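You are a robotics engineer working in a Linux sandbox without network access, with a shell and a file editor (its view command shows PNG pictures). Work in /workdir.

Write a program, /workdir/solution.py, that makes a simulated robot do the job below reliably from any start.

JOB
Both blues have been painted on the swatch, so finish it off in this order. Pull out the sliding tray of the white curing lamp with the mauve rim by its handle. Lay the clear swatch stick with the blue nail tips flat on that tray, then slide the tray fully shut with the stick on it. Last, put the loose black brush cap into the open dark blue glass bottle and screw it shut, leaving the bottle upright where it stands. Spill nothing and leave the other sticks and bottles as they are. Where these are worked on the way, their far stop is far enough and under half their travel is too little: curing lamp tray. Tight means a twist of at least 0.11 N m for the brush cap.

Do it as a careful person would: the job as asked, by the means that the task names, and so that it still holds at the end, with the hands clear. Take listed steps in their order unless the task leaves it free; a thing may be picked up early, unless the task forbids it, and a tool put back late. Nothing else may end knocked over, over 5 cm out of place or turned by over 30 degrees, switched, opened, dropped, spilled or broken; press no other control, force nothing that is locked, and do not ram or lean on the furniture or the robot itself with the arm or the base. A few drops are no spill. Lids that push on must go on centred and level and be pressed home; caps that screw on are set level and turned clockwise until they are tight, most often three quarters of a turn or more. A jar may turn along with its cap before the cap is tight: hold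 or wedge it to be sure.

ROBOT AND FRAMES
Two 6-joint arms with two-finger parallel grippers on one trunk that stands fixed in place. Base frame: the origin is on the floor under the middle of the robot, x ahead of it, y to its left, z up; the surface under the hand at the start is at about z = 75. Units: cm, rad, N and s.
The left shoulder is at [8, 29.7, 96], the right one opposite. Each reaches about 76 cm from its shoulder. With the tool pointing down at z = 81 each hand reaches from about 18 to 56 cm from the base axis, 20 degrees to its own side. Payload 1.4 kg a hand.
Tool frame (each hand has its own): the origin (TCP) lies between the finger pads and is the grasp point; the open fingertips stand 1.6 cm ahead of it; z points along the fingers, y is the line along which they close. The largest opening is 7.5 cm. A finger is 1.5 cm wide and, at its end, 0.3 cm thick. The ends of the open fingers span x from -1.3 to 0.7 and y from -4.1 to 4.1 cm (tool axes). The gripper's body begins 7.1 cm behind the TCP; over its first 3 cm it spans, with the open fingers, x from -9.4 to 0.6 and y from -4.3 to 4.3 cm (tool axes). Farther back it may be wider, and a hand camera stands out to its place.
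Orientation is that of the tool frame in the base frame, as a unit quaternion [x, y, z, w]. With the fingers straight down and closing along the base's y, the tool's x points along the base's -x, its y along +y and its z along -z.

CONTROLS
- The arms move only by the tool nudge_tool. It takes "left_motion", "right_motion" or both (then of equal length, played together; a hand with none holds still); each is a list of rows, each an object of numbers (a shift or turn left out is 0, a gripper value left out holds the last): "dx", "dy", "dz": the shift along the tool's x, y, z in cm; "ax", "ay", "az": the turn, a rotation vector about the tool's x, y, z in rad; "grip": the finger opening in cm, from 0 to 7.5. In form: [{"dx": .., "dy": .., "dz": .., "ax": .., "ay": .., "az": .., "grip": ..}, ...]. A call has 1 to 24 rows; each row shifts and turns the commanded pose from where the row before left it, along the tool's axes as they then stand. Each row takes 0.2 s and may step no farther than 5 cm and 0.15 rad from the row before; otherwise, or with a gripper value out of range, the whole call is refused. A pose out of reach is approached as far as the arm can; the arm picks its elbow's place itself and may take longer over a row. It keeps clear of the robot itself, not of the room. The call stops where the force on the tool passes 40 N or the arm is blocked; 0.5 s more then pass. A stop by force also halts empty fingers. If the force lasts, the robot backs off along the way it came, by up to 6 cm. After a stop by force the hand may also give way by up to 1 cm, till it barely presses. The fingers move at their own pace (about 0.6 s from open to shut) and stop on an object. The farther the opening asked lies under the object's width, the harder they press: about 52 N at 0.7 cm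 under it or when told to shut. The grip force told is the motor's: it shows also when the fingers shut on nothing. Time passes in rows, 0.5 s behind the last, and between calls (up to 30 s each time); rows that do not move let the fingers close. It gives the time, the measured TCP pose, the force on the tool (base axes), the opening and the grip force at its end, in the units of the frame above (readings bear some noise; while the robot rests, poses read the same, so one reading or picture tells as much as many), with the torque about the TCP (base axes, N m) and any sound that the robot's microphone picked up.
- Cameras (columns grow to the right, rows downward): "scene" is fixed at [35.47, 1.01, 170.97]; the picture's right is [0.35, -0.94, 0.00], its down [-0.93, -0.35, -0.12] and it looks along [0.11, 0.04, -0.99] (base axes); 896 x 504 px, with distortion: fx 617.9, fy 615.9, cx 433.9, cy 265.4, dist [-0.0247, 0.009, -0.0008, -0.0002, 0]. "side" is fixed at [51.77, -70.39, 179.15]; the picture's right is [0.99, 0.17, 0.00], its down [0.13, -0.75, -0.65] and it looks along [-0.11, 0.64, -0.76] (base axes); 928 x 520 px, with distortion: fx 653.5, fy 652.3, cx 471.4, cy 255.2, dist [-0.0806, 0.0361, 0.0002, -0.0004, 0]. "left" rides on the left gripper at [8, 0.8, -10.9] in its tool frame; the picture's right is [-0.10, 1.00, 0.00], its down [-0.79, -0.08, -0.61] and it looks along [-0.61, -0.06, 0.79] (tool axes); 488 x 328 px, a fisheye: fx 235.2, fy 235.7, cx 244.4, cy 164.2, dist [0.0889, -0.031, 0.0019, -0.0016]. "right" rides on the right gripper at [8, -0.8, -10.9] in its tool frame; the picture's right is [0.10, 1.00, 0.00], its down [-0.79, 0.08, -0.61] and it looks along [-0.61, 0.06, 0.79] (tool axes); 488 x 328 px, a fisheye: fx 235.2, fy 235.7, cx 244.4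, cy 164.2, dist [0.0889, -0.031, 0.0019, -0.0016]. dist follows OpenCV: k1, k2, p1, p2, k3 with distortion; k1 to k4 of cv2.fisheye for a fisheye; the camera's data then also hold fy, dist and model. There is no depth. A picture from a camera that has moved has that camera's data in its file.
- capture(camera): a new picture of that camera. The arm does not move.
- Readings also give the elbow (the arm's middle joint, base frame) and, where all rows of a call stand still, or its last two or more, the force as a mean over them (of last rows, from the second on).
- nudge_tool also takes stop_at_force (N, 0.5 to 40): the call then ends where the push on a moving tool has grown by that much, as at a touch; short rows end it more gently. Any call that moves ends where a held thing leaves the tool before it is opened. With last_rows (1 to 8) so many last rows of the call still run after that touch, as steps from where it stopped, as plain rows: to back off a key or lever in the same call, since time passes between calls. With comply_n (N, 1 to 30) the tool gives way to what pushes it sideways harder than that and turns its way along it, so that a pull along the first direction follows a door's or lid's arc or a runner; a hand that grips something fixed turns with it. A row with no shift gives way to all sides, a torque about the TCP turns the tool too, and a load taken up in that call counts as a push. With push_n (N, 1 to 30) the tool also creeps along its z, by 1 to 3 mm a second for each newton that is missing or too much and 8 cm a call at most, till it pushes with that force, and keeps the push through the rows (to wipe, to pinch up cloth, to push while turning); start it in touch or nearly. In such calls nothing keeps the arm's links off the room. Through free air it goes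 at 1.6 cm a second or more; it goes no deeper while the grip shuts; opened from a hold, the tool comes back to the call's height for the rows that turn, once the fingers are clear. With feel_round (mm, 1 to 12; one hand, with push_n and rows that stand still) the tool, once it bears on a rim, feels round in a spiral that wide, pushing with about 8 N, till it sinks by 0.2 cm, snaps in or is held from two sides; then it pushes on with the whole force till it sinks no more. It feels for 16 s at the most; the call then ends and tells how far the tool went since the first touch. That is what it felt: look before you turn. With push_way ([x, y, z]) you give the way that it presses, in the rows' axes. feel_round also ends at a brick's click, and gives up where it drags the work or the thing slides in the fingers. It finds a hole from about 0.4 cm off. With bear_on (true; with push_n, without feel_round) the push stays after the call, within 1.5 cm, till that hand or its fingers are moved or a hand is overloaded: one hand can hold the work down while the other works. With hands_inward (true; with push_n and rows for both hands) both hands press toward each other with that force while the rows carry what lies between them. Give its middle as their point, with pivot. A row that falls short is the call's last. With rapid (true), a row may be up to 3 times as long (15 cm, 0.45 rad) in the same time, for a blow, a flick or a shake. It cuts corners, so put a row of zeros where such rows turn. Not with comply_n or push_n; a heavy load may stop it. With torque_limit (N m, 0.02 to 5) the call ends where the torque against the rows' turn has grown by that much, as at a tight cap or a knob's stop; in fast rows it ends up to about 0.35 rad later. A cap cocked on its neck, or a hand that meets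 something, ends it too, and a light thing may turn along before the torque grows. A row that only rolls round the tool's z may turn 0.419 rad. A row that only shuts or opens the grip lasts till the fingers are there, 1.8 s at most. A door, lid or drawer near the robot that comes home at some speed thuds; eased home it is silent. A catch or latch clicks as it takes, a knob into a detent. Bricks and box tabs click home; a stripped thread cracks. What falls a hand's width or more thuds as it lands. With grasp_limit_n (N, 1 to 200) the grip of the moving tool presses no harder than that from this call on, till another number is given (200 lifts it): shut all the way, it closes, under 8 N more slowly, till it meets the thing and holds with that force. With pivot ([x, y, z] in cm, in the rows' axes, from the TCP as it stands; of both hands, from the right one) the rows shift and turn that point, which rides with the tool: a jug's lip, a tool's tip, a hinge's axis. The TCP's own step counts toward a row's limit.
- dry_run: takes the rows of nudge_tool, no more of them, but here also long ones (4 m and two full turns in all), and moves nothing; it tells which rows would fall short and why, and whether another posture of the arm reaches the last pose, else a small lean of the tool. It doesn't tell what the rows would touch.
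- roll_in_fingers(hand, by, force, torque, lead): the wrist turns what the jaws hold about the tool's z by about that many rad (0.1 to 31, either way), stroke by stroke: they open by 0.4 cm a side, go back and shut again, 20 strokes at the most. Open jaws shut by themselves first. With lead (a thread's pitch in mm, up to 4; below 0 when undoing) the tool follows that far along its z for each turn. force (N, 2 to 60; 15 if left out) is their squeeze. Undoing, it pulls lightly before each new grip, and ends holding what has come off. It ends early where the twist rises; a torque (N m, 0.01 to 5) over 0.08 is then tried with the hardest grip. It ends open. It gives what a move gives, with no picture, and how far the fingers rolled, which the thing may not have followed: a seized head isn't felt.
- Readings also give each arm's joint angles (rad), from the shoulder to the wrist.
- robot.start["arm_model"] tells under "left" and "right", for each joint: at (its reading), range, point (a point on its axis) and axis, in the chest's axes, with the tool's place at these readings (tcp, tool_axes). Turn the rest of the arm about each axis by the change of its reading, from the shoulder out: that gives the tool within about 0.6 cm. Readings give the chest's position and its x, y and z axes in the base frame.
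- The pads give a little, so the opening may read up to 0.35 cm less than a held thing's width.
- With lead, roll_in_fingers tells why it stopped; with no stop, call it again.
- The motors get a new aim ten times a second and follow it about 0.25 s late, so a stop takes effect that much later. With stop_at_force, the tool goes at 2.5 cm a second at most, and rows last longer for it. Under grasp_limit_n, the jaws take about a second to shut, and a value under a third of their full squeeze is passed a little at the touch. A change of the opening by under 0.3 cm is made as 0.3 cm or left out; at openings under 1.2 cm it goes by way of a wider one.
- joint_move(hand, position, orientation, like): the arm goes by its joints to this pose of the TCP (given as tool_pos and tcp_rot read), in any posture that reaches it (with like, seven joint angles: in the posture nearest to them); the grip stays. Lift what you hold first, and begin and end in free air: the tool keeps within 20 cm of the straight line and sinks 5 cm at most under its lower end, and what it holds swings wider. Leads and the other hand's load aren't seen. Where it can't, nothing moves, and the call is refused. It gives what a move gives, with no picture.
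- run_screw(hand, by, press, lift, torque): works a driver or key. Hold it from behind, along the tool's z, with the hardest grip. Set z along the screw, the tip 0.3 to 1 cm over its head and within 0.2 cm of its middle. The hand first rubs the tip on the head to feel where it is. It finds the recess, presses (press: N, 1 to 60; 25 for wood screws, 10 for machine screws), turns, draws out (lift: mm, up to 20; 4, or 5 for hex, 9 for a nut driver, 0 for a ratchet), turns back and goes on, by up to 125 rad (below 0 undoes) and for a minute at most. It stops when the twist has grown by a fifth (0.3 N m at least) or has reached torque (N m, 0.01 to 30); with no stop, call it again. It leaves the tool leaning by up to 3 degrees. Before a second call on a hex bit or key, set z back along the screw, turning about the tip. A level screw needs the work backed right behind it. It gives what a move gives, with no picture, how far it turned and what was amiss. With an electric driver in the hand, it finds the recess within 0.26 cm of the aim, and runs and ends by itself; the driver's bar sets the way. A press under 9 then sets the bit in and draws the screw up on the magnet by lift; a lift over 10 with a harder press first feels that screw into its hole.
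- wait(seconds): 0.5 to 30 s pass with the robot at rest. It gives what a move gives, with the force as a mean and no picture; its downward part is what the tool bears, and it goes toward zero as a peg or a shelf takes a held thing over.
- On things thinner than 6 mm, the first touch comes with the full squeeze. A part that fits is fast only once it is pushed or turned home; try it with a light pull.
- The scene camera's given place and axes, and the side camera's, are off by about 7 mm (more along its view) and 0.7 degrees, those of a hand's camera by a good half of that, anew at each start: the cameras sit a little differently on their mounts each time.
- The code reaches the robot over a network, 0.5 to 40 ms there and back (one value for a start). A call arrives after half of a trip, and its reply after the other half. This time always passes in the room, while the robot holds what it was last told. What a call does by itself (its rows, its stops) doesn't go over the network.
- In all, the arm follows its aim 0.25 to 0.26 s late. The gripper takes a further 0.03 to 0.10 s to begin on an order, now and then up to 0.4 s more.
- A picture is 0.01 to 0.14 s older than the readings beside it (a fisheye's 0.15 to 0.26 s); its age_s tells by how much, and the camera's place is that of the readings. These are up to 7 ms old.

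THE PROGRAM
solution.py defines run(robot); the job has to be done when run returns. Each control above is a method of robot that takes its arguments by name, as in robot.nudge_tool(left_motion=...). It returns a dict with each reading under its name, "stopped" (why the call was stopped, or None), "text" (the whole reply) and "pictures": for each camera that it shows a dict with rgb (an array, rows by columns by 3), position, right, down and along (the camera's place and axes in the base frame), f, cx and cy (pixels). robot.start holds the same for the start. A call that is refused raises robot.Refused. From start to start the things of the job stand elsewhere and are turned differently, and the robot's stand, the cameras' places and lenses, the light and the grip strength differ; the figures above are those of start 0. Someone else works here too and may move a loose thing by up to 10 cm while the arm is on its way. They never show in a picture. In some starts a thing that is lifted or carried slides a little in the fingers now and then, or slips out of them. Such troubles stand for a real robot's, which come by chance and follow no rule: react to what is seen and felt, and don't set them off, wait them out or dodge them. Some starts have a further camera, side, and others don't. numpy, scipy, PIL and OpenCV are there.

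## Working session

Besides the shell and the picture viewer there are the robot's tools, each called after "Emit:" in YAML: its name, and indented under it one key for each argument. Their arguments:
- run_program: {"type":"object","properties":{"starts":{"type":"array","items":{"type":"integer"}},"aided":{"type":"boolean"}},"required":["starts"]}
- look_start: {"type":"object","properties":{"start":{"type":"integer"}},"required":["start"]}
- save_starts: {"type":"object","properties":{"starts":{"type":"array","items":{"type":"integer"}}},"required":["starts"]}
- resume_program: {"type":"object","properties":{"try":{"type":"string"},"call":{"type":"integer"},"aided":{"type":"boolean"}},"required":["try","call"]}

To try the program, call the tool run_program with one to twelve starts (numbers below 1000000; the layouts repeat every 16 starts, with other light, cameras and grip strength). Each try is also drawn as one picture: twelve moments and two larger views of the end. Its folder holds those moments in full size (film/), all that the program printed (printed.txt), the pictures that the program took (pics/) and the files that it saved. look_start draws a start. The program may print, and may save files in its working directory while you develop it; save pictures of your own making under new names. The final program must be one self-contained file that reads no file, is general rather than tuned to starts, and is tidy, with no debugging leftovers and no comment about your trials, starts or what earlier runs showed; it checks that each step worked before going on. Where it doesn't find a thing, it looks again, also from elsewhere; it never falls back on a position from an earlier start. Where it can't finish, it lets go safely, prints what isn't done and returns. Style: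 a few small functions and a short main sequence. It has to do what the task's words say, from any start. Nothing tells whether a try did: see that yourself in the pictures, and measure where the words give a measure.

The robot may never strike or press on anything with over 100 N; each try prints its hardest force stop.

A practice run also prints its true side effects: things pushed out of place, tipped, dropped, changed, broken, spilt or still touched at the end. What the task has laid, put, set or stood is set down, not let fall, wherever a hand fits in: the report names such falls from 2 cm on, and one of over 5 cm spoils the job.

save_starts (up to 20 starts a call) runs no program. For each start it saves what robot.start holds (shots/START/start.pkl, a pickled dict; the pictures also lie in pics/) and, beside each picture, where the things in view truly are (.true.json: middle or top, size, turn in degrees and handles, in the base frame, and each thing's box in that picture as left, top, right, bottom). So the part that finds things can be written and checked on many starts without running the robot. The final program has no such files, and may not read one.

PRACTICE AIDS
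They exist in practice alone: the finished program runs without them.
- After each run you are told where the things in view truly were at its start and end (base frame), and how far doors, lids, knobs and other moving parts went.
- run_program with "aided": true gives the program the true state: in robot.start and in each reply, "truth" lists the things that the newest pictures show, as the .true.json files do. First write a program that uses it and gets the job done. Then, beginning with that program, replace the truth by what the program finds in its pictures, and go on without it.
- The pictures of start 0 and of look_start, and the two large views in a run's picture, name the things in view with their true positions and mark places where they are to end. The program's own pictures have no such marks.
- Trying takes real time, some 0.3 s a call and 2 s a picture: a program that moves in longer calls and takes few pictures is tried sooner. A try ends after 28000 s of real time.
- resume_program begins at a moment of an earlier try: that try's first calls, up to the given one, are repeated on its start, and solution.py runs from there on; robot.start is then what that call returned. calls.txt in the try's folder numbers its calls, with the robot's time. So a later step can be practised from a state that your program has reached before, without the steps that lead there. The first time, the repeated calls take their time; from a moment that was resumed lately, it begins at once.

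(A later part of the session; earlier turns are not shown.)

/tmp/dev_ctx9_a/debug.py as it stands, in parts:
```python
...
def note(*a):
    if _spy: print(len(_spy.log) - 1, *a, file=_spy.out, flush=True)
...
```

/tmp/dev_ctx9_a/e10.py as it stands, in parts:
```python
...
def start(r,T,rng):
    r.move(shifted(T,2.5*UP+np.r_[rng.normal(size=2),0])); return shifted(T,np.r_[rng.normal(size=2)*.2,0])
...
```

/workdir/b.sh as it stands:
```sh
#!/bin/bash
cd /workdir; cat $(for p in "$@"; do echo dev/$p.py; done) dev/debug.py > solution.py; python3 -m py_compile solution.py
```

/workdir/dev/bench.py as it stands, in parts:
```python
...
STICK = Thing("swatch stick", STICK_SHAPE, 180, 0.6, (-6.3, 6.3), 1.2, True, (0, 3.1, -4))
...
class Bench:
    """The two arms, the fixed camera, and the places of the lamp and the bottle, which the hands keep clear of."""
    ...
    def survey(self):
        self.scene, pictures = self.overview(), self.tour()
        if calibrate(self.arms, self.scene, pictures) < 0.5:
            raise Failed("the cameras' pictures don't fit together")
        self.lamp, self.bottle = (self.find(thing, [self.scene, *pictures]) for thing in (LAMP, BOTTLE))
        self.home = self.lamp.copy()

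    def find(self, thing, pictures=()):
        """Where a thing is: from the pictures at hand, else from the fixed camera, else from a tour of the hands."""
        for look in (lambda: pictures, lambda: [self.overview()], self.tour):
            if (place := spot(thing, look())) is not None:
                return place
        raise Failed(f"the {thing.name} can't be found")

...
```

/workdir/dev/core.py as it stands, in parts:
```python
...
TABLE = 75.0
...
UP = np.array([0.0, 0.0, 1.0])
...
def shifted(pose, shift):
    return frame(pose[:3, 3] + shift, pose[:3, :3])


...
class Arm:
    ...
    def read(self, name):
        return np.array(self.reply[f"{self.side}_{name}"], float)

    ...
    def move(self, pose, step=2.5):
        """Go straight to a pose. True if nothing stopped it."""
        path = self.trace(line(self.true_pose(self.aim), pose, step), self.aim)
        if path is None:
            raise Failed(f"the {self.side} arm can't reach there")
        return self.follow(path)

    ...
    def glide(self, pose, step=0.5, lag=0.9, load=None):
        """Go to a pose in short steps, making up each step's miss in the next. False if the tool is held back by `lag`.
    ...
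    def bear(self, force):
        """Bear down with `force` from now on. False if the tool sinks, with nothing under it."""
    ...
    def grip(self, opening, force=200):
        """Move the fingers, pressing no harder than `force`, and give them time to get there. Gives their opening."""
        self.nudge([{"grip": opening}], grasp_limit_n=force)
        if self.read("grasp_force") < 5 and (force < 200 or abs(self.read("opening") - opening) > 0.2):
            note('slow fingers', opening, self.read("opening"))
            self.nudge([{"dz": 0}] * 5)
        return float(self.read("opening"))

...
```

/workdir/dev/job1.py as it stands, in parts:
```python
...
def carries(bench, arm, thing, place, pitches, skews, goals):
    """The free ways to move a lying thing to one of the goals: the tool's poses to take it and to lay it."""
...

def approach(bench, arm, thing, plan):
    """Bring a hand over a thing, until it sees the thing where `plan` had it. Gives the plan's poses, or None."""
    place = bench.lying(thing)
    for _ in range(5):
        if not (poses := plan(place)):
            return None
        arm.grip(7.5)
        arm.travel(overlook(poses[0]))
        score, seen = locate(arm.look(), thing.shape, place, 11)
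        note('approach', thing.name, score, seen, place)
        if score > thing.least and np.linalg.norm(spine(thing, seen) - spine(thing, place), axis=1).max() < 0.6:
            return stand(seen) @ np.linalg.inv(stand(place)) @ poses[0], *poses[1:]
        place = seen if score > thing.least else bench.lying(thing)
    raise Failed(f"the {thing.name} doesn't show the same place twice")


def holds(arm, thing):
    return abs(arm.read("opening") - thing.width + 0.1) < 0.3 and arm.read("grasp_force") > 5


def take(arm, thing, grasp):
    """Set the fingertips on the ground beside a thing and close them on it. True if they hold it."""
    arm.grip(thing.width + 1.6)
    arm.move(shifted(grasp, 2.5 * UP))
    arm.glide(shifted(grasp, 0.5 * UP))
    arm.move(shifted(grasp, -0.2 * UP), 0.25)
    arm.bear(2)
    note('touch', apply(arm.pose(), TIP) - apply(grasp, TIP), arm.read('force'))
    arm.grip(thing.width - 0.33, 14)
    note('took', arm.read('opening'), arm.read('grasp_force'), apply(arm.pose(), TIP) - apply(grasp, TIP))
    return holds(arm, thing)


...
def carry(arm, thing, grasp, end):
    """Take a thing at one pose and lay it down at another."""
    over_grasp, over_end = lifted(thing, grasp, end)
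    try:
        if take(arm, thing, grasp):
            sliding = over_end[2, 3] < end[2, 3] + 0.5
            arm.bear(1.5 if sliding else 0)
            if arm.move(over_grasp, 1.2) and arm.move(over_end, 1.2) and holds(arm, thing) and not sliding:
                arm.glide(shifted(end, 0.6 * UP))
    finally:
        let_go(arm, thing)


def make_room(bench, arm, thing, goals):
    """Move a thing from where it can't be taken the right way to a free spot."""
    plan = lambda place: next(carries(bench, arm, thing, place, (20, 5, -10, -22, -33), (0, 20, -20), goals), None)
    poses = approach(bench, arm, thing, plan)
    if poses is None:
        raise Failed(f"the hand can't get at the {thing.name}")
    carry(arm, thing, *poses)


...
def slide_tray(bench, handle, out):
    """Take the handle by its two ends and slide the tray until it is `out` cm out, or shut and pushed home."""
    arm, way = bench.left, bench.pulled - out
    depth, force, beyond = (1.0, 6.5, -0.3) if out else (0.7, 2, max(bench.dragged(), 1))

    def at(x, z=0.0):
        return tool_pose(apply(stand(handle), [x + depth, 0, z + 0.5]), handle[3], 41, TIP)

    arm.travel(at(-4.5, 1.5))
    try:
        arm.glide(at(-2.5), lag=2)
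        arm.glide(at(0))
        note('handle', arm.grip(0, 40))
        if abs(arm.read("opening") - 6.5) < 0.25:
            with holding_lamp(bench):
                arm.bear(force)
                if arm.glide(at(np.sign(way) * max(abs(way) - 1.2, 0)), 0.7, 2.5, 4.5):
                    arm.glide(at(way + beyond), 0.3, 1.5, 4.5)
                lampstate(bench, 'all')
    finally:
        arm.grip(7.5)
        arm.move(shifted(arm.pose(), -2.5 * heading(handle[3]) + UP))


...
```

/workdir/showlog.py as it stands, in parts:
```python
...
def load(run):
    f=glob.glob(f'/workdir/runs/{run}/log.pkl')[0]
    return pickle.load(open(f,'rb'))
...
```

```bash
cd /workdir && python3 - <<'P'
from dev.layouts import *
from scipy.spatial.transform import Rotation as R
log=load('038_start114')
for i in list(range(150,162))+list(range(184,193)):
    n,k,r=log[i]
    T=np.eye(4); T[:3,:3]=R.from_quat(r['left_tcp_rot']).as_matrix()
    s=[t for t in r.get('truth',[]) if t['name']=='blue swatch stick']
    rows=k.get('left_motion',[])
    print(i,len(rows),r['left_tool_pos'],yp(T),r['left_force'],r['left_opening'],r['left_grasp_force'],r['left_joint angles'],[(t['centre'],t['yaw'],t['tilt']) for t in s])
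for i in (157,158,190):
    print(np.array([[w.get(a,0) for a in('dx','dy','dz','ax','ay','az')] for w in log[i][1]['left_motion']])[:6]); print(log[i][2]['text'][:400])
P
grep -n "^15[4-9]" runs/038_start114/notes.txt
```

```text
150 1 [32.36, 7.24, 78.15] 10/3 [0.6, -0.2, 1.3] 2.87 0.0 [0.658, 0.641, 0.0, 1.798, 0.721, 1.653, 0.829] [([32.1, 6.1, 75.2], -165.0, 0)]
151 1 [32.43, 7.2, 77.76] 10/3 [-1.2, 0.4, 0.9] 2.87 0.1 [0.658, 0.651, 0.0, 1.799, 0.709, 1.655, 0.831] [([32.1, 6.1, 75.2], -165.0, 0)]
152 1 [32.24, 7.42, 77.02] 10/2 [-1.6, 1.1, 0.2] 2.87 0.1 [0.66, 0.674, 0.0, 1.799, 0.702, 1.66, 0.831] [([32.1, 6.1, 75.2], -165.0, 0)]
153 3 [32.46, 7.31, 76.6] 10/3 [2.5, -2.9, 2.2] 2.83 0.0 [0.658, 0.684, 0.0, 1.801, 0.684, 1.66, 0.831] [([32.1, 6.1, 75.2], -165.0, 0)]
154 1 [32.45, 7.31, 76.58] 10/3 [1.4, -1.0, 3.9] 2.83 0.1 [0.658, 0.684, 0.0, 1.801, 0.682, 1.66, 0.829] [([32.1, 6.1, 75.2], -165.0, 0)]
155 1 [32.51, 7.27, 76.57] 10/3 [0.5, -1.0, 5.0] 0.98 27.8 [0.658, 0.682, 0.0, 1.801, 0.679, 1.658, 0.829] [([32.0, 6.1, 75.2], -165.0, 0)]
156 1 [32.48, 7.24, 76.55] 10/3 [0.9, -1.0, 4.5] 0.98 26.9 [0.66, 0.682, 0.0, 1.801, 0.679, 1.658, 0.829] [([32.0, 6.1, 75.2], -165.0, 0)]
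157 1 [32.45, 7.26, 76.57] 10/3 [2.1, -1.2, -1.3] 0.98 27.0 [0.66, 0.682, 0.0, 1.803, 0.681, 1.658, 0.829] [([32.0, 6.2, 75.2], -165.0, 0)]
158 16 [33.0, 9.8, 76.71] -2/2 [-0.3, -0.4, -0.9] 0.77 0.0 [0.606, 0.658, 0.0, 1.845, 0.648, 1.639, 0.571] [([32.1, 6.7, 75.2], -167.0, 0)]
159 1 [32.99, 9.79, 76.72] -2/2 [-1.3, 0.2, -0.1] 2.76 0.1 [0.606, 0.658, 0.0, 1.845, 0.648, 1.639, 0.571] [([32.1, 6.4, 75.2], -170.0, 0)]
160 2 [33.26, 9.53, 79.42] -2/2 [-0.3, -0.1, -3.7] 2.76 0.0 [0.607, 0.606, 0.0, 1.799, 0.744, 1.639, 0.571] [([32.1, 6.4, 75.2], -170.0, 0)]
161 4 [33.26, 9.65, 88.1] -2/2 [-0.6, 0.7, -1.8] 2.76 0.1 [0.606, 0.463, 0.0, 1.648, 1.04, 1.639, 0.567] [([32.1, 6.4, 75.2], -170.0, 0)]
184 3 [32.58, 7.49, 76.58] 5/3 [-2.5, 1.3, 2.7] 2.8 0.4 [0.656, 0.681, 0.0, 1.806, 0.665, 1.649, 0.733] [([32.1, 6.4, 75.2], -170.0, 0)]
185 1 [32.57, 7.49, 76.59] 4/3 [1.3, -0.9, 4.4] 2.8 0.1 [0.656, 0.681, 0.0, 1.806, 0.665, 1.651, 0.731] [([32.1, 6.4, 75.2], -170.0, 0)]
186 1 [32.5, 7.59, 76.58] 4/3 [-0.7, 0.5, 4.5] 1.15 1.0 [0.658, 0.681, 0.0, 1.806, 0.668, 1.655, 0.728] [([32.1, 6.5, 75.2], -169.0, 0)]
187 5 [32.51, 7.61, 76.58] 4/3 [-1.0, -0.6, 5.1] 0.98 25.1 [0.656, 0.681, 0.0, 1.806, 0.668, 1.653, 0.728] [([32.1, 6.6, 75.2], -170.0, 0)]
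188 1 [32.5, 7.59, 76.58] 4/3 [-2.1, 0.7, 4.7] 0.98 24.6 [0.656, 0.681, 0.0, 1.805, 0.668, 1.653, 0.728] [([32.1, 6.6, 75.2], -170.0, 0)]
189 1 [32.49, 7.6, 76.6] 4/3 [3.6, -2.1, -1.3] 0.98 25.1 [0.656, 0.681, 0.0, 1.806, 0.67, 1.653, 0.73] [([32.0, 6.6, 75.2], -170.0, 0)]
190 15 [32.76, 8.11, 76.85] 0/2 [-1.2, 0.0, 0.8] 0.53 0.0 [0.641, 0.665, 0.0, 1.819, 0.654, 1.639, 0.644] [([32.1, 7.1, 75.2], -174.0, 0)]
191 1 [32.69, 8.17, 76.89] 0/2 [-1.3, 1.7, 0.2] 2.8 0.0 [0.642, 0.665, 0.0, 1.819, 0.66, 1.639, 0.644] [([32.1, 7.1, 75.2], -174.0, 0)]
192 2 [32.9, 8.1, 79.59] 0/2 [1.1, -1.8, -3.0] 2.8 0.1 [0.639, 0.611, 0.0, 1.782, 0.75, 1.637, 0.642] [([32.1, 7.1, 75.2], -174.0, 0)]
[[-0.24 -0.12 -1.03  0.01 -0.01 -0.  ]]
time: 229.0
left_tool_pos: [32.45, 7.26, 76.57]
left_tcp_rot: [-0.085, 0.995, 0.039, 0.021]
left_force: [2.1, -1.2, -1.3]
left_wrist_torque: [-0.07, -0.05, -0.03]
left_opening: 0.98
left_grasp_force: 27.0
left_joint angles: [0.66, 0.682, 0.0, 1.803, 0.681, 1.658, 0.829]
left_elbow: [20.69, 18.61, 116.49]
right_tool_pos: [27.57, -41.33, 100.24]
right_tcp_rot: [0.0, 1.0, -0.006, -0.015]
right_force:
[[-0.61  0.86 -0.03  0.03 -0.    0.09]
 [-0.32  1.04  0.07  0.01  0.    0.09]
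 [-0.23  1.06  0.06  0.01  0.    0.09]
 [-0.13  1.08  0.05  0.01 -0.    0.09]
 [-0.03  1.08  0.04  0.01 -0.    0.09]
 [ 0.07  1.07  0.03  0.01 -0.    0.09]]
time: 230.5
left_tool_pos: [33.0, 9.8, 76.71]
left_tcp_rot: [0.018, 0.999, 0.03, 0.016]
left_force: [-0.3, -0.4, -0.9]
left_wrist_torque: [-0.04, 0.03, 0.02]
left_opening: 0.77
left_grasp_force: 0.0
left_joint angles: [0.606, 0.658, 0.0, 1.845, 0.648, 1.639, 0.571]
left_elbow: [20.89, 19.69, 116.91]
right_tool_pos: [27.59, -41.33, 100.23]
right_tcp_rot: [0.0, 1.0, -0.006, -0.015]
right_force: [-0.
[[-0.47  0.87 -0.03  0.02 -0.01  0.09]
 [-0.23  1.12  0.06  0.01  0.    0.09]
 [-0.13  1.13  0.05  0.01  0.    0.09]
 [-0.02  1.14  0.04  0.01 -0.    0.09]
 [ 0.08  1.13  0.03  0.01 -0.    0.09]
 [ 0.19  1.11  0.03  0.01 -0.    0.09]]
time: 264.4
left_tool_pos: [32.76, 8.11, 76.85]
left_tcp_rot: [-0.002, 0.999, 0.026, 0.021]
left_force: [-1.2, 0.0, 0.8]
left_wrist_torque: [0.0, 0.01, -0.03]
left_opening: 0.53
left_grasp_force: 0.0
left_joint angles: [0.641, 0.665, 0.0, 1.819, 0.654, 1.639, 0.644]
left_elbow: [20.73, 19.11, 116.8]
right_tool_pos: [28.27, -41.23, 100.14]
right_tcp_rot: [0.002, 1.0, -0.001, -0.012]
right_force: [-
73:154    bear [0.12 0.07 0.18] [ 0.14 -0.12  0.05] [ 1.4 -1.   3.9] [-0.09 -0.06  0.05] [ 0.42 -0.36  0.91]
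74:154 touch [ 0.12  0.08 -0.03] [ 1.4 -1.   3.9]
75:155 took 0.98 27.8 [ 0.18  0.03 -0.03]
76:156    bear [0.15 0.   0.15] [-0.09 -0.14  0.04] [ 0.9 -1.   4.5] [ 0.   -0.03  0.02] [ 0.41 -0.37  0.79]
77:158 STOP nudge_tool stopped in row 3 (left hand): the held thing left the tool; the commanded pose is now the measured one
78:158  
```

```bash
cd /workdir && cat > dev/takes.py <<'P'
from dev.layouts import *
import glob,os,re
from scipy.spatial.transform import Rotation as R
for d in sorted(sum((glob.glob(f'/workdir/runs/{p}_*') for p in sys.argv[1:]),[])):
    run=os.path.basename(d); log=load(run); N=[l.split(' ',1) for l in open(d+'/notes.txt')]
    for j,(i,t) in enumerate(N):
        if not t.startswith('took') or float(t.split()[1])>1.6: continue
        i=int(i); r=log[i][2]; T=np.eye(4); T[:3,:3]=R.from_quat(r['left_tcp_rot']).as_matrix()
        s=[t for t in r.get('truth',[]) if t['name']=='blue swatch stick']
        res=''
        for i2,t2 in N[j+1:j+14]:
            if t2.startswith('STOP'): res='STOP %d '%(int(i2)-i)+t2[24:31]+(' F40' if 'force on' in t2 else ''); break
            if t2.startswith('laid'): res='ok'; break
            if t2.startswith(('approach','on bed')): res='-'; break
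        mv=max(range(i+1,i+5),key=lambda m:len(log[m][1].get('left_motion',[]))); 
        z=[log[m][2]['left_tool_pos'][2]-r['left_tool_pos'][2] for m in (mv-1,mv)]
        print(run[1:3],run[9:],i,yp(T),t.split()[1:3],t[t.index('['):].strip(),'slide' if z[0]<.8 else 'lift ',np.round(z,2),len(log[mv][1].get('left_motion',[])),res)
P
python3 dev/takes.py 035 036 037 038 | sort -k9,9 -s | sed 's/  */ /g' | awk '/slide/{a=a $0 "\n"} /lift/{b=b $0 "\n"} END{print a; print b}'
```

```text
36 104 151 -39/-11 ['0.99', '24.9'] [ 0.1 -0.22 -0.04] slide [-0.01 -0.14] 17 ok
38 111 72 -27/19 ['0.98', '24.7'] [ 0.2 -0.34 0.14] slide [ 0.06 -0.02] 16 ok
37 104 155 -39/-11 ['0.99', '27.3'] [-0.01 -0.19 0.01] slide [ 0.03 -0.14] 17 ok
37 111 212 -52/34 ['0.98', '27.0'] [-0.04 -0.17 0.01] slide [0.05 0.05] 3 ok
38 114 155 10/3 ['0.98', '27.8'] [ 0.18 0.03 -0.03] slide [0. 0.14] 16 STOP 3 in row 
38 114 187 4/3 ['0.98', '25.1'] [ 0.04 0.03 -0.03] slide [0.02 0.27] 15 STOP 3 in row F40
37 102 220 15/20 ['1.0', '23.0'] [-0.02 0.07 0.03] slide [0.12 0.06] 13 ok
36 102 203 14/21 ['1.04', '11.3'] [ 0.15 0.06 -0. ] slide [0.02 0. ] 14 ok
38 110 155 -56/-7 ['1.05', '11.2'] [-0.03 -0.31 0.07] slide [ 0.11 -0.01] 12 ok
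36 105 151 34/-34 ['0.98', '24.2'] [-0.23 -0.07 0.09] slide [-0.04 -0.39] 14 ok
38 102 155 14/21 ['1.0', '21.5'] [ 0.06 -0. -0. ] slide [0.07 0.05] 13 ok
38 114 510 -35/1 ['1.01', '9.1'] [ 0.17 -0.01 -0.07] slide [-0.01 0.11] 8 STOP 3 in row 
37 114 222 10/3 ['1.01', '9.5'] [-0. 0.03 -0.01] slide [0.07 0.29] 16 STOP 3 in row 
37 106 240 -47/37 ['1.15', '18.8'] [-0.02 0.02 -0.02] slide [0.15 0.08] 2 ok
37 109 72 -63/21 ['1.01', '11.8'] [-0.14 -0.12 -0.03] slide [0.09 0.04] 9 ok
37 114 253 -37/16 ['0.88', '2.4'] [ 0.09 -0.06 0.02] slide [0.01 0.09] 7 -
38 114 281 -20/1 ['0.98', '26.7'] [ 0.18 -0.06 -0.08] slide [0.04 0. ] 11 STOP 3 in row 
38 114 419 -30/1 ['1.01', '9.3'] [ 0.02 -0.07 -0.07] slide [0.05 0.18] 9 STOP 3 in row 
38 108 72 -75/23 ['1.01', '13.0'] [ 0.05 -0.09 -0.08] slide [0.08 0.16] 14 STOP 3 in row 
38 114 250 -14/1 ['1.01', '8.6'] [ 0.14 -0.09 -0.05] slide [0.08 0.24] 12 STOP 3 in row 
36 100 199 -32/7 ['0.99', '24.9'] [ 0.13 -0.11 -0.13] slide [0.08 0.07] 12 ok
37 106 101 -10/21 ['0.96', '24.8'] [ 0.11 -0.11 0.03] slide [ 0.11 -0.07] 20 ok
36 107 71 19/20 ['1.01', '22.8'] [ 0.31 -0.12 0.04] slide [-0.01 0.04] 14 ok
38 114 218 1/2 ['0.98', '23.5'] [ 0.03 -0.12 -0.03] slide [0.02 0.07] 15 STOP 3 in row 
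38 114 312 -23/1 ['0.98', '23.1'] [ 0.14 -0.13 -0.07] slide [0.06 0.12] 10 STOP 3 in row 
37 112 72 35/22 ['0.99', '25.6'] [-0.01 0.11 -0.13] slide [ 0.13 -0.07] 16 ok
38 114 344 -28/1 ['0.98', '22.9'] [ 0.16 -0.15 -0.07] slide [0.06 0.07] 9 STOP 3 in row 
37 111 72 -27/19 ['0.98', '24.4'] [ 0.19 -0.27 0.06] slide [0.05 0.01] 16 ok
36 109 71 -63/22 ['0.96', '29.5'] [ 0.54 -0.34 -0.06] slide [0.09 0.04] 9 ok

38 108 181 -73/38 ['0.97', '29.5'] [ 0. -0.1 -0.08] lift [3.27 3.52] 12 ok
37 106 72 -4/21 ['0.89', '1.1'] [ 0.2 0.02 -0. ] lift [ 3.05 11.96] 4 -
36 100 224 -71/37 ['1.43', '0.0'] [0.52 0. 0.06] lift [ 3.09 11.54] 4 -
38 115 151 -42/38 ['1.01', '22.6'] [-0.08 -0.1 -0.04] lift [3.6 4.3] 22 ok
37 112 184 -65/37 ['0.99', '21.6'] [ 0.2 -0.07 0.06] lift [3.47 4.2 ] 21 ok
38 114 481 -35/1 ['1.15', '1.5'] [ 0.1 0. -0.1] lift [ 3.26 11.93] 4 -
37 104 226 -71/34 ['0.99', '27.6'] [-0.05 -0.07 0.01] lift [3.46 3.61] 19 ok
37 111 184 -69/34 ['1.01', '9.1'] [-0.05 -0.01 0.02] lift [3.45 3.39] 18 STOP 3 in row 
38 110 185 -71/37 ['0.98', '24.1'] [-0.05 -0.11 0.06] lift [3.28 3.87] 22 ok
36 102 228 -71/36 ['1.04', '10.2'] [-0.1 -0.13 0.08] lift [3.02 3.27] 21 ok
37 109 184 -74/36 ['0.99', '15.1'] [-0.09 -0.12 0.08] lift [3.27 3.75] 21 ok
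38 102 183 -69/36 ['1.0', '21.8'] [-0.21 -0.17 0.08] lift [3.2 3.43] 22 ok
37 102 248 -71/36 ['1.0', '22.0'] [-0.11 -0.09 0.11] lift [3.34 3.08] 19 ok
37 106 212 -70/37 ['1.0', '10.2'] [-0.01 -0.16 0.15] lift [3.53 4.08] 22 STOP 3 in row 
36 103 146 -87/36 ['0.97', '27.3'] [-0.04 -0.12 0.17] lift [2.69 2.7 ] 19 ok
37 113 151 -105/34 ['1.02', '11.0'] [-0.22 -0.04 0.27] lift [3.18 3.53] 23 ok
36 37 195 -86/37 ['0.97', '23.3'] [-0.12 -0.28 0.4 ] lift [2.68 3.29] 22 ok
36 37 146 -86/37 ['1.15', '1.2'] [-0.22 -0.22 0.42] lift [ 3.28 11.48] 4 -
36 104 219 -70/35 ['0.99', '26.1'] [ 0.19 -0.05 -0.01] lift [3.05 2.93] 19 ok
38 114 536 -71/33 ['1.01', '9.3'] [ 0.03 -0.08 0.01] lift [3.31 3.19] 22 ok
36 100 248 -72/36 ['0.96', '29.3'] [ 0.11 -0.1 0.08] lift [3.16 3.51] 24 ok
38 111 184 -69/34 ['1.01', '10.8'] [ 0.04 -0.1 0.08] lift [3.3 3.16] 18 ok
37 114 307 -48/32 ['1.26', '2.4'] [ 0.03 -0.13 -0.04] lift [3.82 3.73] 15 ok
36 105 177 -71/35 ['1.01', '9.2'] [ 0.29 -0.16 0.14] lift [3.03 3.48] 18 ok
38 114 390 -30/1 ['1.08', '0.8'] [ 0.13 -0.16 -0.07] lift [ 3.25 12.05] 4 -
36 109 193 -74/36 ['0.99', '14.8'] [ 0.24 -0.17 0.11] lift [2.89 3.62] 21 ok
37 114 281 -48/32 ['1.44', '0.0'] [ 0.05 -0.2 -0.02] lift [ 3.53 12.06] 4 -
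38 114 451 -35/1 ['1.15', '0.1'] [ 0.14 -0.22 -0.08] lift [ 3.29 11.84] 4 -
36 107 313 -67/37 ['0.98', '22.6'] [ 0.09 -0.28 0.08] lift [2.97 3.05] 18 ok
38 101 149 -86/37 ['1.01', '12.4'] [ 0.11 -0.34 0.21] lift [3.21 3.44] 24 STOP 3 in row 
36 37 171 -87/37 ['1.4', '0.2'] [ 0.11 -0.35 0.45] lift [ 2.98 11.17] 4 -
38 37 149 -85/38 ['0.97', '23.7'] [ 0.33 -0.4 0.41] lift [2.89 3.36] 24 ok
```

```bash
cd /workdir && python3 - <<'P'
def sub(f,a,b):
    s=open(f).read(); assert s.count(a)==1,(f,a,s.count(a)); open(f,'w').write(s.replace(a,b))
sub('dev/job1.py','arm.grip(thing.width - 0.33, 14)','arm.grip(thing.width - 0.33)')
sub('dev/job1.py','(20, 5, -10, -22, -33)','(20, 13, -10, -22, -33)')
sub('dev/job1.py','''        if take(arm, thing, grasp):
            sliding = over_end[2, 3] < end[2, 3] + 0.5
            arm.bear(1.5 if sliding else 0)
            if arm.move(over_grasp, 1.2) and arm.move(over_end, 1.2) and holds(arm, thing) and not sliding:
                arm.glide(shifted(end, 0.6 * UP))
''','''        if not take(arm, thing, grasp):
            return
        if over_end[2, 3] < end[2, 3] + 0.5:
            arm.move(shifted(end, -0.2 * UP), 1.2)
        elif arm.bear(0) and arm.move(over_grasp, 1.2) and arm.move(over_end, 1.2) and holds(arm, thing):
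            arm.glide(shifted(end, 0.6 * UP))
''')
sub('dev/job1.py','arm.glide(at(-2.5), lag=2)','arm.glide(at(-2.5, 0.7), lag=2)')
P
cat > dev/e15.py <<'P'


def run(robot):
    bench = Bench(robot); bench.survey(); arm = bench.left
    rng = np.random.default_rng(int(robot.start['left_tool_pos'][0] * 100))
    place = bench.find(STICK)
    for n in range(14):
        lift = n % 2
        thing = STICK._replace(flat=not lift)
        goals = [np.array([rng.uniform(30, 44), rng.uniform(4, 26), TABLE, yaw]) for yaw in rng.uniform(-180, 180, 14)]
        goals.sort(key=lambda g: -np.hypot(*(g - place)[:2]))
        goals = [g for g in goals if g[0] < bench.lamp[0] - 17]
        pitches = (35, 20, -10) if lift else [*rng.permutation([20, 13, -10, -22]), -33]
        bench.lying = lambda thing: place
        try:
            poses = approach(bench, arm, thing, lambda p: next(carries(bench, arm, thing, p, pitches, (0,), goals), None))
            if poses: carry(arm, thing, *poses)
        except Failed as e: note('FAILED', e)
        place = bench.find(STICK)
P
./b.sh core calib see bench job1 e15
```

```text
(no output)
```

Emit:
run_program:
  starts: [114,101,111,106]
  aided: true

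```text
start 114: the program ran to its end; ended at 613 s after 457 calls; force stops 0; side effects: none; picture: runs/039_start114/film.png
truly, at the start (base frame, cm): curing lamp tray middle [70.7, 9.5, 76.2], slid to 0.0 (shut 0.0, open 12.5); blue swatch stick middle [32.1, 6.1, 75.2], turned -165.0 degrees; blue polish bottle middle [43.3, -6.2, 77.6], turned 44.0 degrees; brush cap middle [41.7, -15.2, 75.9], turned -90.0 degrees; practice tip stick middle [51.3, 35.3, 75.2], turned -90.0 degrees; yellow swatch stick middle [59.5, -7.4, 75.3], turned 179.0 degrees; practice tip stick middle [54.4, 35.2, 75.2], turned -92.0 degrees; brush cap middle [57.8, -27.4, 76.0], turned -47.0 degrees; green swatch stick middle [58.1, -31.3, 75.3], turned -177.0 degrees; practice tip stick middle [57.5, 34.0, 75.2], turned -89.0 degrees; ninety-nine second button middle [67.5, 5.9, 84.3], slid to -0.0 (shut 0.0, open 0.2); spray bottle middle [61.6, 72.0, 100.5], turned -160.0 degrees; sixty second button middle [67.5, 9.5, 84.3], slid to -0.0 (shut 0.0, open 0.2); blue gel bottle middle [65.4, -28.9, 77.7], turned -4.0 degrees
truly, at the end (base frame, cm): curing lamp tray middle [70.7, 9.5, 76.2], slid to 0.0 (shut 0.0, open 12.5); blue swatch stick middle [43.3, 13.0, 75.2], turned -105.0 degrees; curing lamp bed top [72.0, 9.5, 76.2], turned -90.0 degrees; blue polish bottle middle [43.3, -6.2, 77.6], turned 44.0 degrees; practice tip stick middle [51.3, 35.3, 75.2], turned -90.0 degrees; brush cap middle [41.7, -15.2, 75.9], turned -90.0 degrees; practice tip stick middle [54.4, 35.2, 75.2], turned -92.0 degrees; pink swatch stick middle [57.8, -42.2, 75.3], turned -179.0 degrees; orange swatch stick middle [58.2, -45.3, 75.3], turned 178.0 degrees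; purple swatch stick middle [57.6, -48.5, 75.3], turned -178.0 degrees; brush cap middle [57.8, -27.4, 76.0], turned -47.0 degrees; green swatch stick middle [58.1, -31.3, 75.3], turned -177.0 degrees; practice tip stick middle [57.5, 34.0, 75.2], turned -89.0 degrees; lint-free wipe middle [55.6, -56.6, 75.0], its own corners [[52.2, -53.7, 75.0], [52.8, -59.9, 75.0], [59.0, -59.5, 75.0], [58.4, -53.3, 75.0]], 100% lying open; lint-free wipe middle [53.9, -64.1, 75.0], its own corners [[51.1, -60.6, 75.0], [50.5, -66.8, 75.1], [56.7, -67.6, 75.0], [57.3, -61.4, 75.1]], 100% lying open; dryer fan middle [67.6, 32.5, 83.2], turned to -0.0 degrees (shut 0.0, open 360.0)
truly, parts that move: curing lamp tray slides from 0 (shut) to 125 (open) mm: 0 at the start, 0 to 0 on the way, 0 at the end; ninety-nine second button slides from 0 (shut) to 2 (open) mm: -0 at the start, -0 to -0 on the way, -0 at the end; sixty second button slides from 0 (shut) to 2 (open) mm: -0 at the start, -0 to -0 on the way, -0 at the end; dryer fan turns from 0 (shut) to 360 (open) degrees: -0 at the start, -0 to -0 on the way, -0 at the end; thirty second button slides from 0 (shut) to 2 (open) mm: -0 at the start, -0 to -0 on the way, -0 at the end; dryer switch turns from -12 (shut) to 12 (open) degrees: -12 at the start, -12 to -12 on the way, -12 at the end

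start 101: the program ran to its end; ended at 616 s after 459 calls; force stops 0; side effects: none; picture: runs/039_start101/film.png
truly, at the start (base frame, cm): curing lamp tray middle [70.7, 4.5, 76.2], slid to 0.0 (shut 0.0, open 12.5); blue swatch stick middle [28.2, 13.2, 75.2], turned 93.0 degrees; blue polish bottle middle [31.5, -14.3, 77.6], turned -42.0 degrees; brush cap middle [41.7, -20.2, 75.9], turned -90.0 degrees; yellow swatch stick middle [59.5, -12.4, 75.3], turned 179.0 degrees; practice tip stick middle [51.3, 30.3, 75.2], turned -90.0 degrees; brush cap middle [57.8, -32.4, 76.0], turned -47.0 degrees; practice tip stick middle [54.4, 30.2, 75.2], turned -92.0 degrees; ninety-nine second button middle [67.5, 0.9, 84.3], slid to -0.0 (shut 0.0, open 0.2); spray bottle middle [61.6, 67.0, 100.5], turned -160.0 degrees; green swatch stick middle [58.1, -36.3, 75.3], turned -177.0 degrees; sixty second button middle [67.5, 4.5, 84.3], slid to -0.0 (shut 0.0, open 0.2); practice tip stick middle [57.5, 29.0, 75.2], turned -89.0 degrees; thirty second button middle [67.5, 8.1, 84.3], slid to -0.0 (shut 0.0, open 0.2); blue gel bottle middle [65.4, -33.9, 77.7], turned -4.0 degrees
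truly, at the end (base frame, cm): curing lamp tray middle [70.7, 4.5, 76.2], slid to 0.0 (shut 0.0, open 12.5); blue swatch stick middle [41.6, 4.8, 75.2], turned -91.0 degrees; curing lamp bed top [72.0, 4.5, 76.2], turned -90.0 degrees; blue polish bottle middle [31.5, -14.3, 77.6], turned -42.0 degrees; brush cap middle [41.7, -20.2, 75.9], turned -90.0 degrees; practice tip stick middle [51.3, 30.3, 75.2], turned -90.0 degrees; brush cap middle [57.8, -32.4, 76.0], turned -47.0 degrees; pink swatch stick middle [57.8, -47.2, 75.3], turned -179.0 degrees; practice tip stick middle [54.4, 30.2, 75.2], turned -92.0 degrees; green swatch stick middle [58.1, -36.3, 75.3], turned -177.0 degrees; orange swatch stick middle [58.1, -50.3, 75.3], turned 178.0 degrees; purple swatch stick middle [57.5, -53.5, 75.3], turned -178.0 degrees; practice tip stick middle [57.5, 29.0, 75.2], turned -89.0 degrees; lint-free wipe middle [55.6, -61.6, 75.0], its own corners [[52.2, -58.7, 75.0], [52.8, -64.9, 75.0], [59.0, -64.5, 75.0], [58.4, -58.3, 75.0]], 100% lying open; spray bottle middle [61.6, 67.0, 100.5], turned -160.0 degrees; brush cap middle [68.1, -39.6, 79.3], turned -117.0 degrees
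truly, parts that move: curing lamp tray slides from 0 (shut) to 125 (open) mm: 0 at the start, 0 to 0 on the way, 0 at the end; ninety-nine second button slides from 0 (shut) to 2 (open) mm: -0 at the start, -0 to -0 on the way, -0 at the end; sixty second button slides from 0 (shut) to 2 (open) mm: -0 at the start, -0 to -0 on the way, -0 at the end; thirty second button slides from 0 (shut) to 2 (open) mm: -0 at the start, -0 to -0 on the way, -0 at the end; dryer fan turns from 0 (shut) to 360 (open) degrees: -0 at the start, -0 to -0 on the way, -0 at the end; dryer switch turns from -12 (shut) to 12 (open) degrees: -12 at the start, -12 to -12 on the way, -12 at the end

start 111: the program ran to its end; ended at 488 s after 383 calls; force stops 0; side effects: swatch blue doesn't lie flat; picture: runs/039_start111/film.png
truly, at the start (base frame, cm): curing lamp tray middle [65.7, 9.5, 76.2], slid to 0.0 (shut 0.0, open 12.5); blue swatch stick middle [39.5, 5.4, 75.2], turned 152.0 degrees; curing lamp bed top [67.0, 9.5, 76.2], turned -90.0 degrees; blue polish bottle middle [42.4, -20.7, 77.6], turned -96.0 degrees; brush cap middle [36.7, -15.2, 75.9], turned -90.0 degrees; yellow swatch stick middle [54.5, -7.4, 75.3], turned 179.0 degrees; brush cap middle [52.8, -27.4, 76.0], turned -47.0 degrees; practice tip stick middle [46.3, 35.3, 75.2], turned -90.0 degrees; thirty second button middle [62.5, 13.1, 84.3], slid to -0.0 (shut 0.0, open 0.2); green swatch stick middle [53.1, -31.3, 75.3], turned -177.0 degrees; sixty second button middle [62.5, 9.5, 84.3], slid to -0.0 (shut 0.0, open 0.2); ninety-nine second button middle [62.5, 5.9, 84.3], slid to -0.0 (shut 0.0, open 0.2); practice tip stick middle [49.4, 35.2, 75.2], turned -92.0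 degrees; practice tip stick middle [52.5, 34.0, 75.2], turned -89.0 degrees; blue gel bottle middle [60.4, -28.9, 77.7], turned -4.0 degrees; flowered work mat middle [60.8, -28.0, 75.1], turned -90.0 degrees
truly, at the end (base frame, cm): curing lamp tray middle [65.7, 9.5, 76.2], slid to 0.0 (shut 0.0, open 12.5); blue swatch stick middle [33.3, 9.2, 75.2], turned -105.0 degrees; curing lamp bed top [67.0, 9.5, 76.2], turned -90.0 degrees; blue polish bottle middle [42.4, -20.7, 77.6], turned -96.0 degrees; practice tip stick middle [46.3, 35.3, 75.2], turned -90.0 degrees; practice tip stick middle [49.4, 35.2, 75.2], turned -92.0 degrees; pink swatch stick middle [52.8, -42.2, 75.3], turned -179.0 degrees; orange swatch stick middle [53.2, -45.3, 75.3], turned 178.0 degrees; purple swatch stick middle [52.6, -48.5, 75.3], turned -178.0 degrees; brush cap middle [52.8, -27.4, 76.0], turned -47.0 degrees; practice tip stick middle [52.5, 34.0, 75.2], turned -89.0 degrees; green swatch stick middle [53.1, -31.3, 75.3], turned -177.0 degrees; brush cap middle [36.7, -15.2, 75.9], turned -90.0 degrees; lint-free wipe middle [50.6, -56.6, 75.0], its own corners [[47.2, -53.7, 75.0], [47.8, -59.9, 75.0], [54.0, -59.5, 75.0], [53.4, -53.3, 75.0]], 100% lying open; lint-free wipe middle [48.9, -64.1, 75.0], its own corners [[46.1, -60.6, 75.0], [45.5, -66.8, 75.1], [51.7, -67.6, 75.0], [52.3, -61.4, 75.1]], 100% lying open; dryer fan middle [62.6, 32.5, 83.2], turned to -0.0 degrees (shut 0.0, open 360.0)
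truly, parts that move: curing lamp tray slides from 0 (shut) to 125 (open) mm: 0 at the start, 0 to 0 on the way, 0 at the end; thirty second button slides from 0 (shut) to 2 (open) mm: -0 at the start, -0 to -0 on the way, -0 at the end; sixty second button slides from 0 (shut) to 2 (open) mm: -0 at the start, -0 to -0 on the way, -0 at the end; ninety-nine second button slides from 0 (shut) to 2 (open) mm: -0 at the start, -0 to -0 on the way, -0 at the end; dryer fan turns from 0 (shut) to 360 (open) degrees: -0 at the start, -0 to -0 on the way, -0 at the end; dryer switch turns from -12 (shut) to 12 (open) degrees: -12 at the start, -12 to -12 on the way, -12 at the end; cleanser dispenser lid turns from 0 (shut) to 125 (open) degrees: 0 at the start, 0 to 0 on the way, 0 at the end
Traceback (most recent call last):
  File "solution.py", line 1056, in run
    try: _run(_spy)
         ~~~~^^^^^^
  File "solution.py", line 1010, in run
    place = bench.find(STICK)
  File "solution.py", line 700, in find
    if (place := spot(thing, look())) is not None:
                             ~~~~^^
  File "solution.py", line 685, in tour
    arm.swing(arm.posture(tool_pose(place, yaw, pitch)))
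    ~~~~~~~~~^^^^^^^^^^^^^^^^^^^^^^^^^^^^^^^^^^^^^^^^^^^
  File "solution.py", line 295, in swing
    count = int(np.abs(angles - self.aim).max() / 0.07) + 1
                       ~~~~~~~^~~~~~~~~~
TypeError: unsupported operand type(s) for -: 'NoneType' and 'float'

start 106: the program ran to its end; ended at 678 s after 486 calls; force stops 0; side effects: none; picture: runs/039_start106/film.png
truly, at the start (base frame, cm): curing lamp tray middle [70.7, 4.5, 76.2], slid to 0.0 (shut 0.0, open 12.5); blue swatch stick middle [47.0, 8.5, 75.2], turned -5.0 degrees; curing lamp bed top [72.0, 4.5, 76.2], turned -90.0 degrees; blue polish bottle middle [38.9, -9.5, 77.6], turned -126.0 degrees; brush cap middle [41.7, -20.2, 75.9], turned -90.0 degrees; practice tip stick middle [51.3, 30.3, 75.2], turned -90.0 degrees; practice tip stick middle [54.4, 30.2, 75.2], turned -92.0 degrees; thirty second button middle [67.5, 8.1, 84.3], slid to -0.0 (shut 0.0, open 0.2); sixty second button middle [67.5, 4.5, 84.3], slid to -0.0 (shut 0.0, open 0.2); practice tip stick middle [57.5, 29.0, 75.2], turned -89.0 degrees; ninety-nine second button middle [67.5, 0.9, 84.3], slid to -0.0 (shut 0.0, open 0.2); yellow swatch stick middle [59.5, -12.4, 75.3], turned 179.0 degrees; brush cap middle [57.8, -32.4, 76.0], turned -47.0 degrees; dryer fan middle [67.6, 27.5, 83.2], turned to -0.0 degrees (shut 0.0, open 360.0); green swatch stick middle [58.1, -36.3, 75.3], turned -177.0 degrees; nail dryer middle [68.0, 27.5, 79.9], turned -90.0 degrees
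truly, at the end (base frame, cm): curing lamp tray middle [70.7, 4.5, 76.2], slid to 0.0 (shut 0.0, open 12.5); blue swatch stick middle [31.8, 5.2, 75.2], turned -132.0 degrees; curing lamp bed top [72.0, 4.5, 76.2], turned -90.0 degrees; blue polish bottle middle [38.9, -9.5, 77.6], turned -126.0 degrees; brush cap middle [41.7, -20.2, 75.9], turned -90.0 degrees; practice tip stick middle [51.3, 30.3, 75.2], turned -90.0 degrees; practice tip stick middle [54.4, 30.2, 75.2], turned -92.0 degrees; brush cap middle [57.8, -32.4, 76.0], turned -47.0 degrees; pink swatch stick middle [57.8, -47.2, 75.3], turned -179.0 degrees; green swatch stick middle [58.1, -36.3, 75.3], turned -177.0 degrees; orange swatch stick middle [58.1, -50.3, 75.3], turned 178.0 degrees; purple swatch stick middle [57.5, -53.5, 75.3], turned -178.0 degrees; practice tip stick middle [57.5, 29.0, 75.2], turned -89.0 degrees; spray bottle middle [61.6, 67.0, 100.5], turned -160.0 degrees; lint-free wipe middle [55.6, -61.6, 75.0], its own corners [[52.2, -58.7, 75.0], [52.8, -64.9, 75.0], [59.0, -64.5, 75.0], [58.4, -58.3, 75.0]], 100% lying open; brush cap middle [68.1, -39.6, 79.3], turned -117.0 degrees
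truly, parts that move: curing lamp tray slides from 0 (shut) to 125 (open) mm: 0 at the start, 0 to 0 on the way, 0 at the end; thirty second button slides from 0 (shut) to 2 (open) mm: -0 at the start, -0 to -0 on the way, -0 at the end; sixty second button slides from 0 (shut) to 2 (open) mm: -0 at the start, -0 to -0 on the way, -0 at the end; ninety-nine second button slides from 0 (shut) to 2 (open) mm: -0 at the start, -0 to -0 on the way, -0 at the end; dryer fan turns from 0 (shut) to 360 (open) degrees: -0 at the start, -0 to -0 on the way, -0 at the end; dryer switch turns from -12 (shut) to 12 (open) degrees: -12 at the start, -12 to -12 on the way, -12 at the end
```

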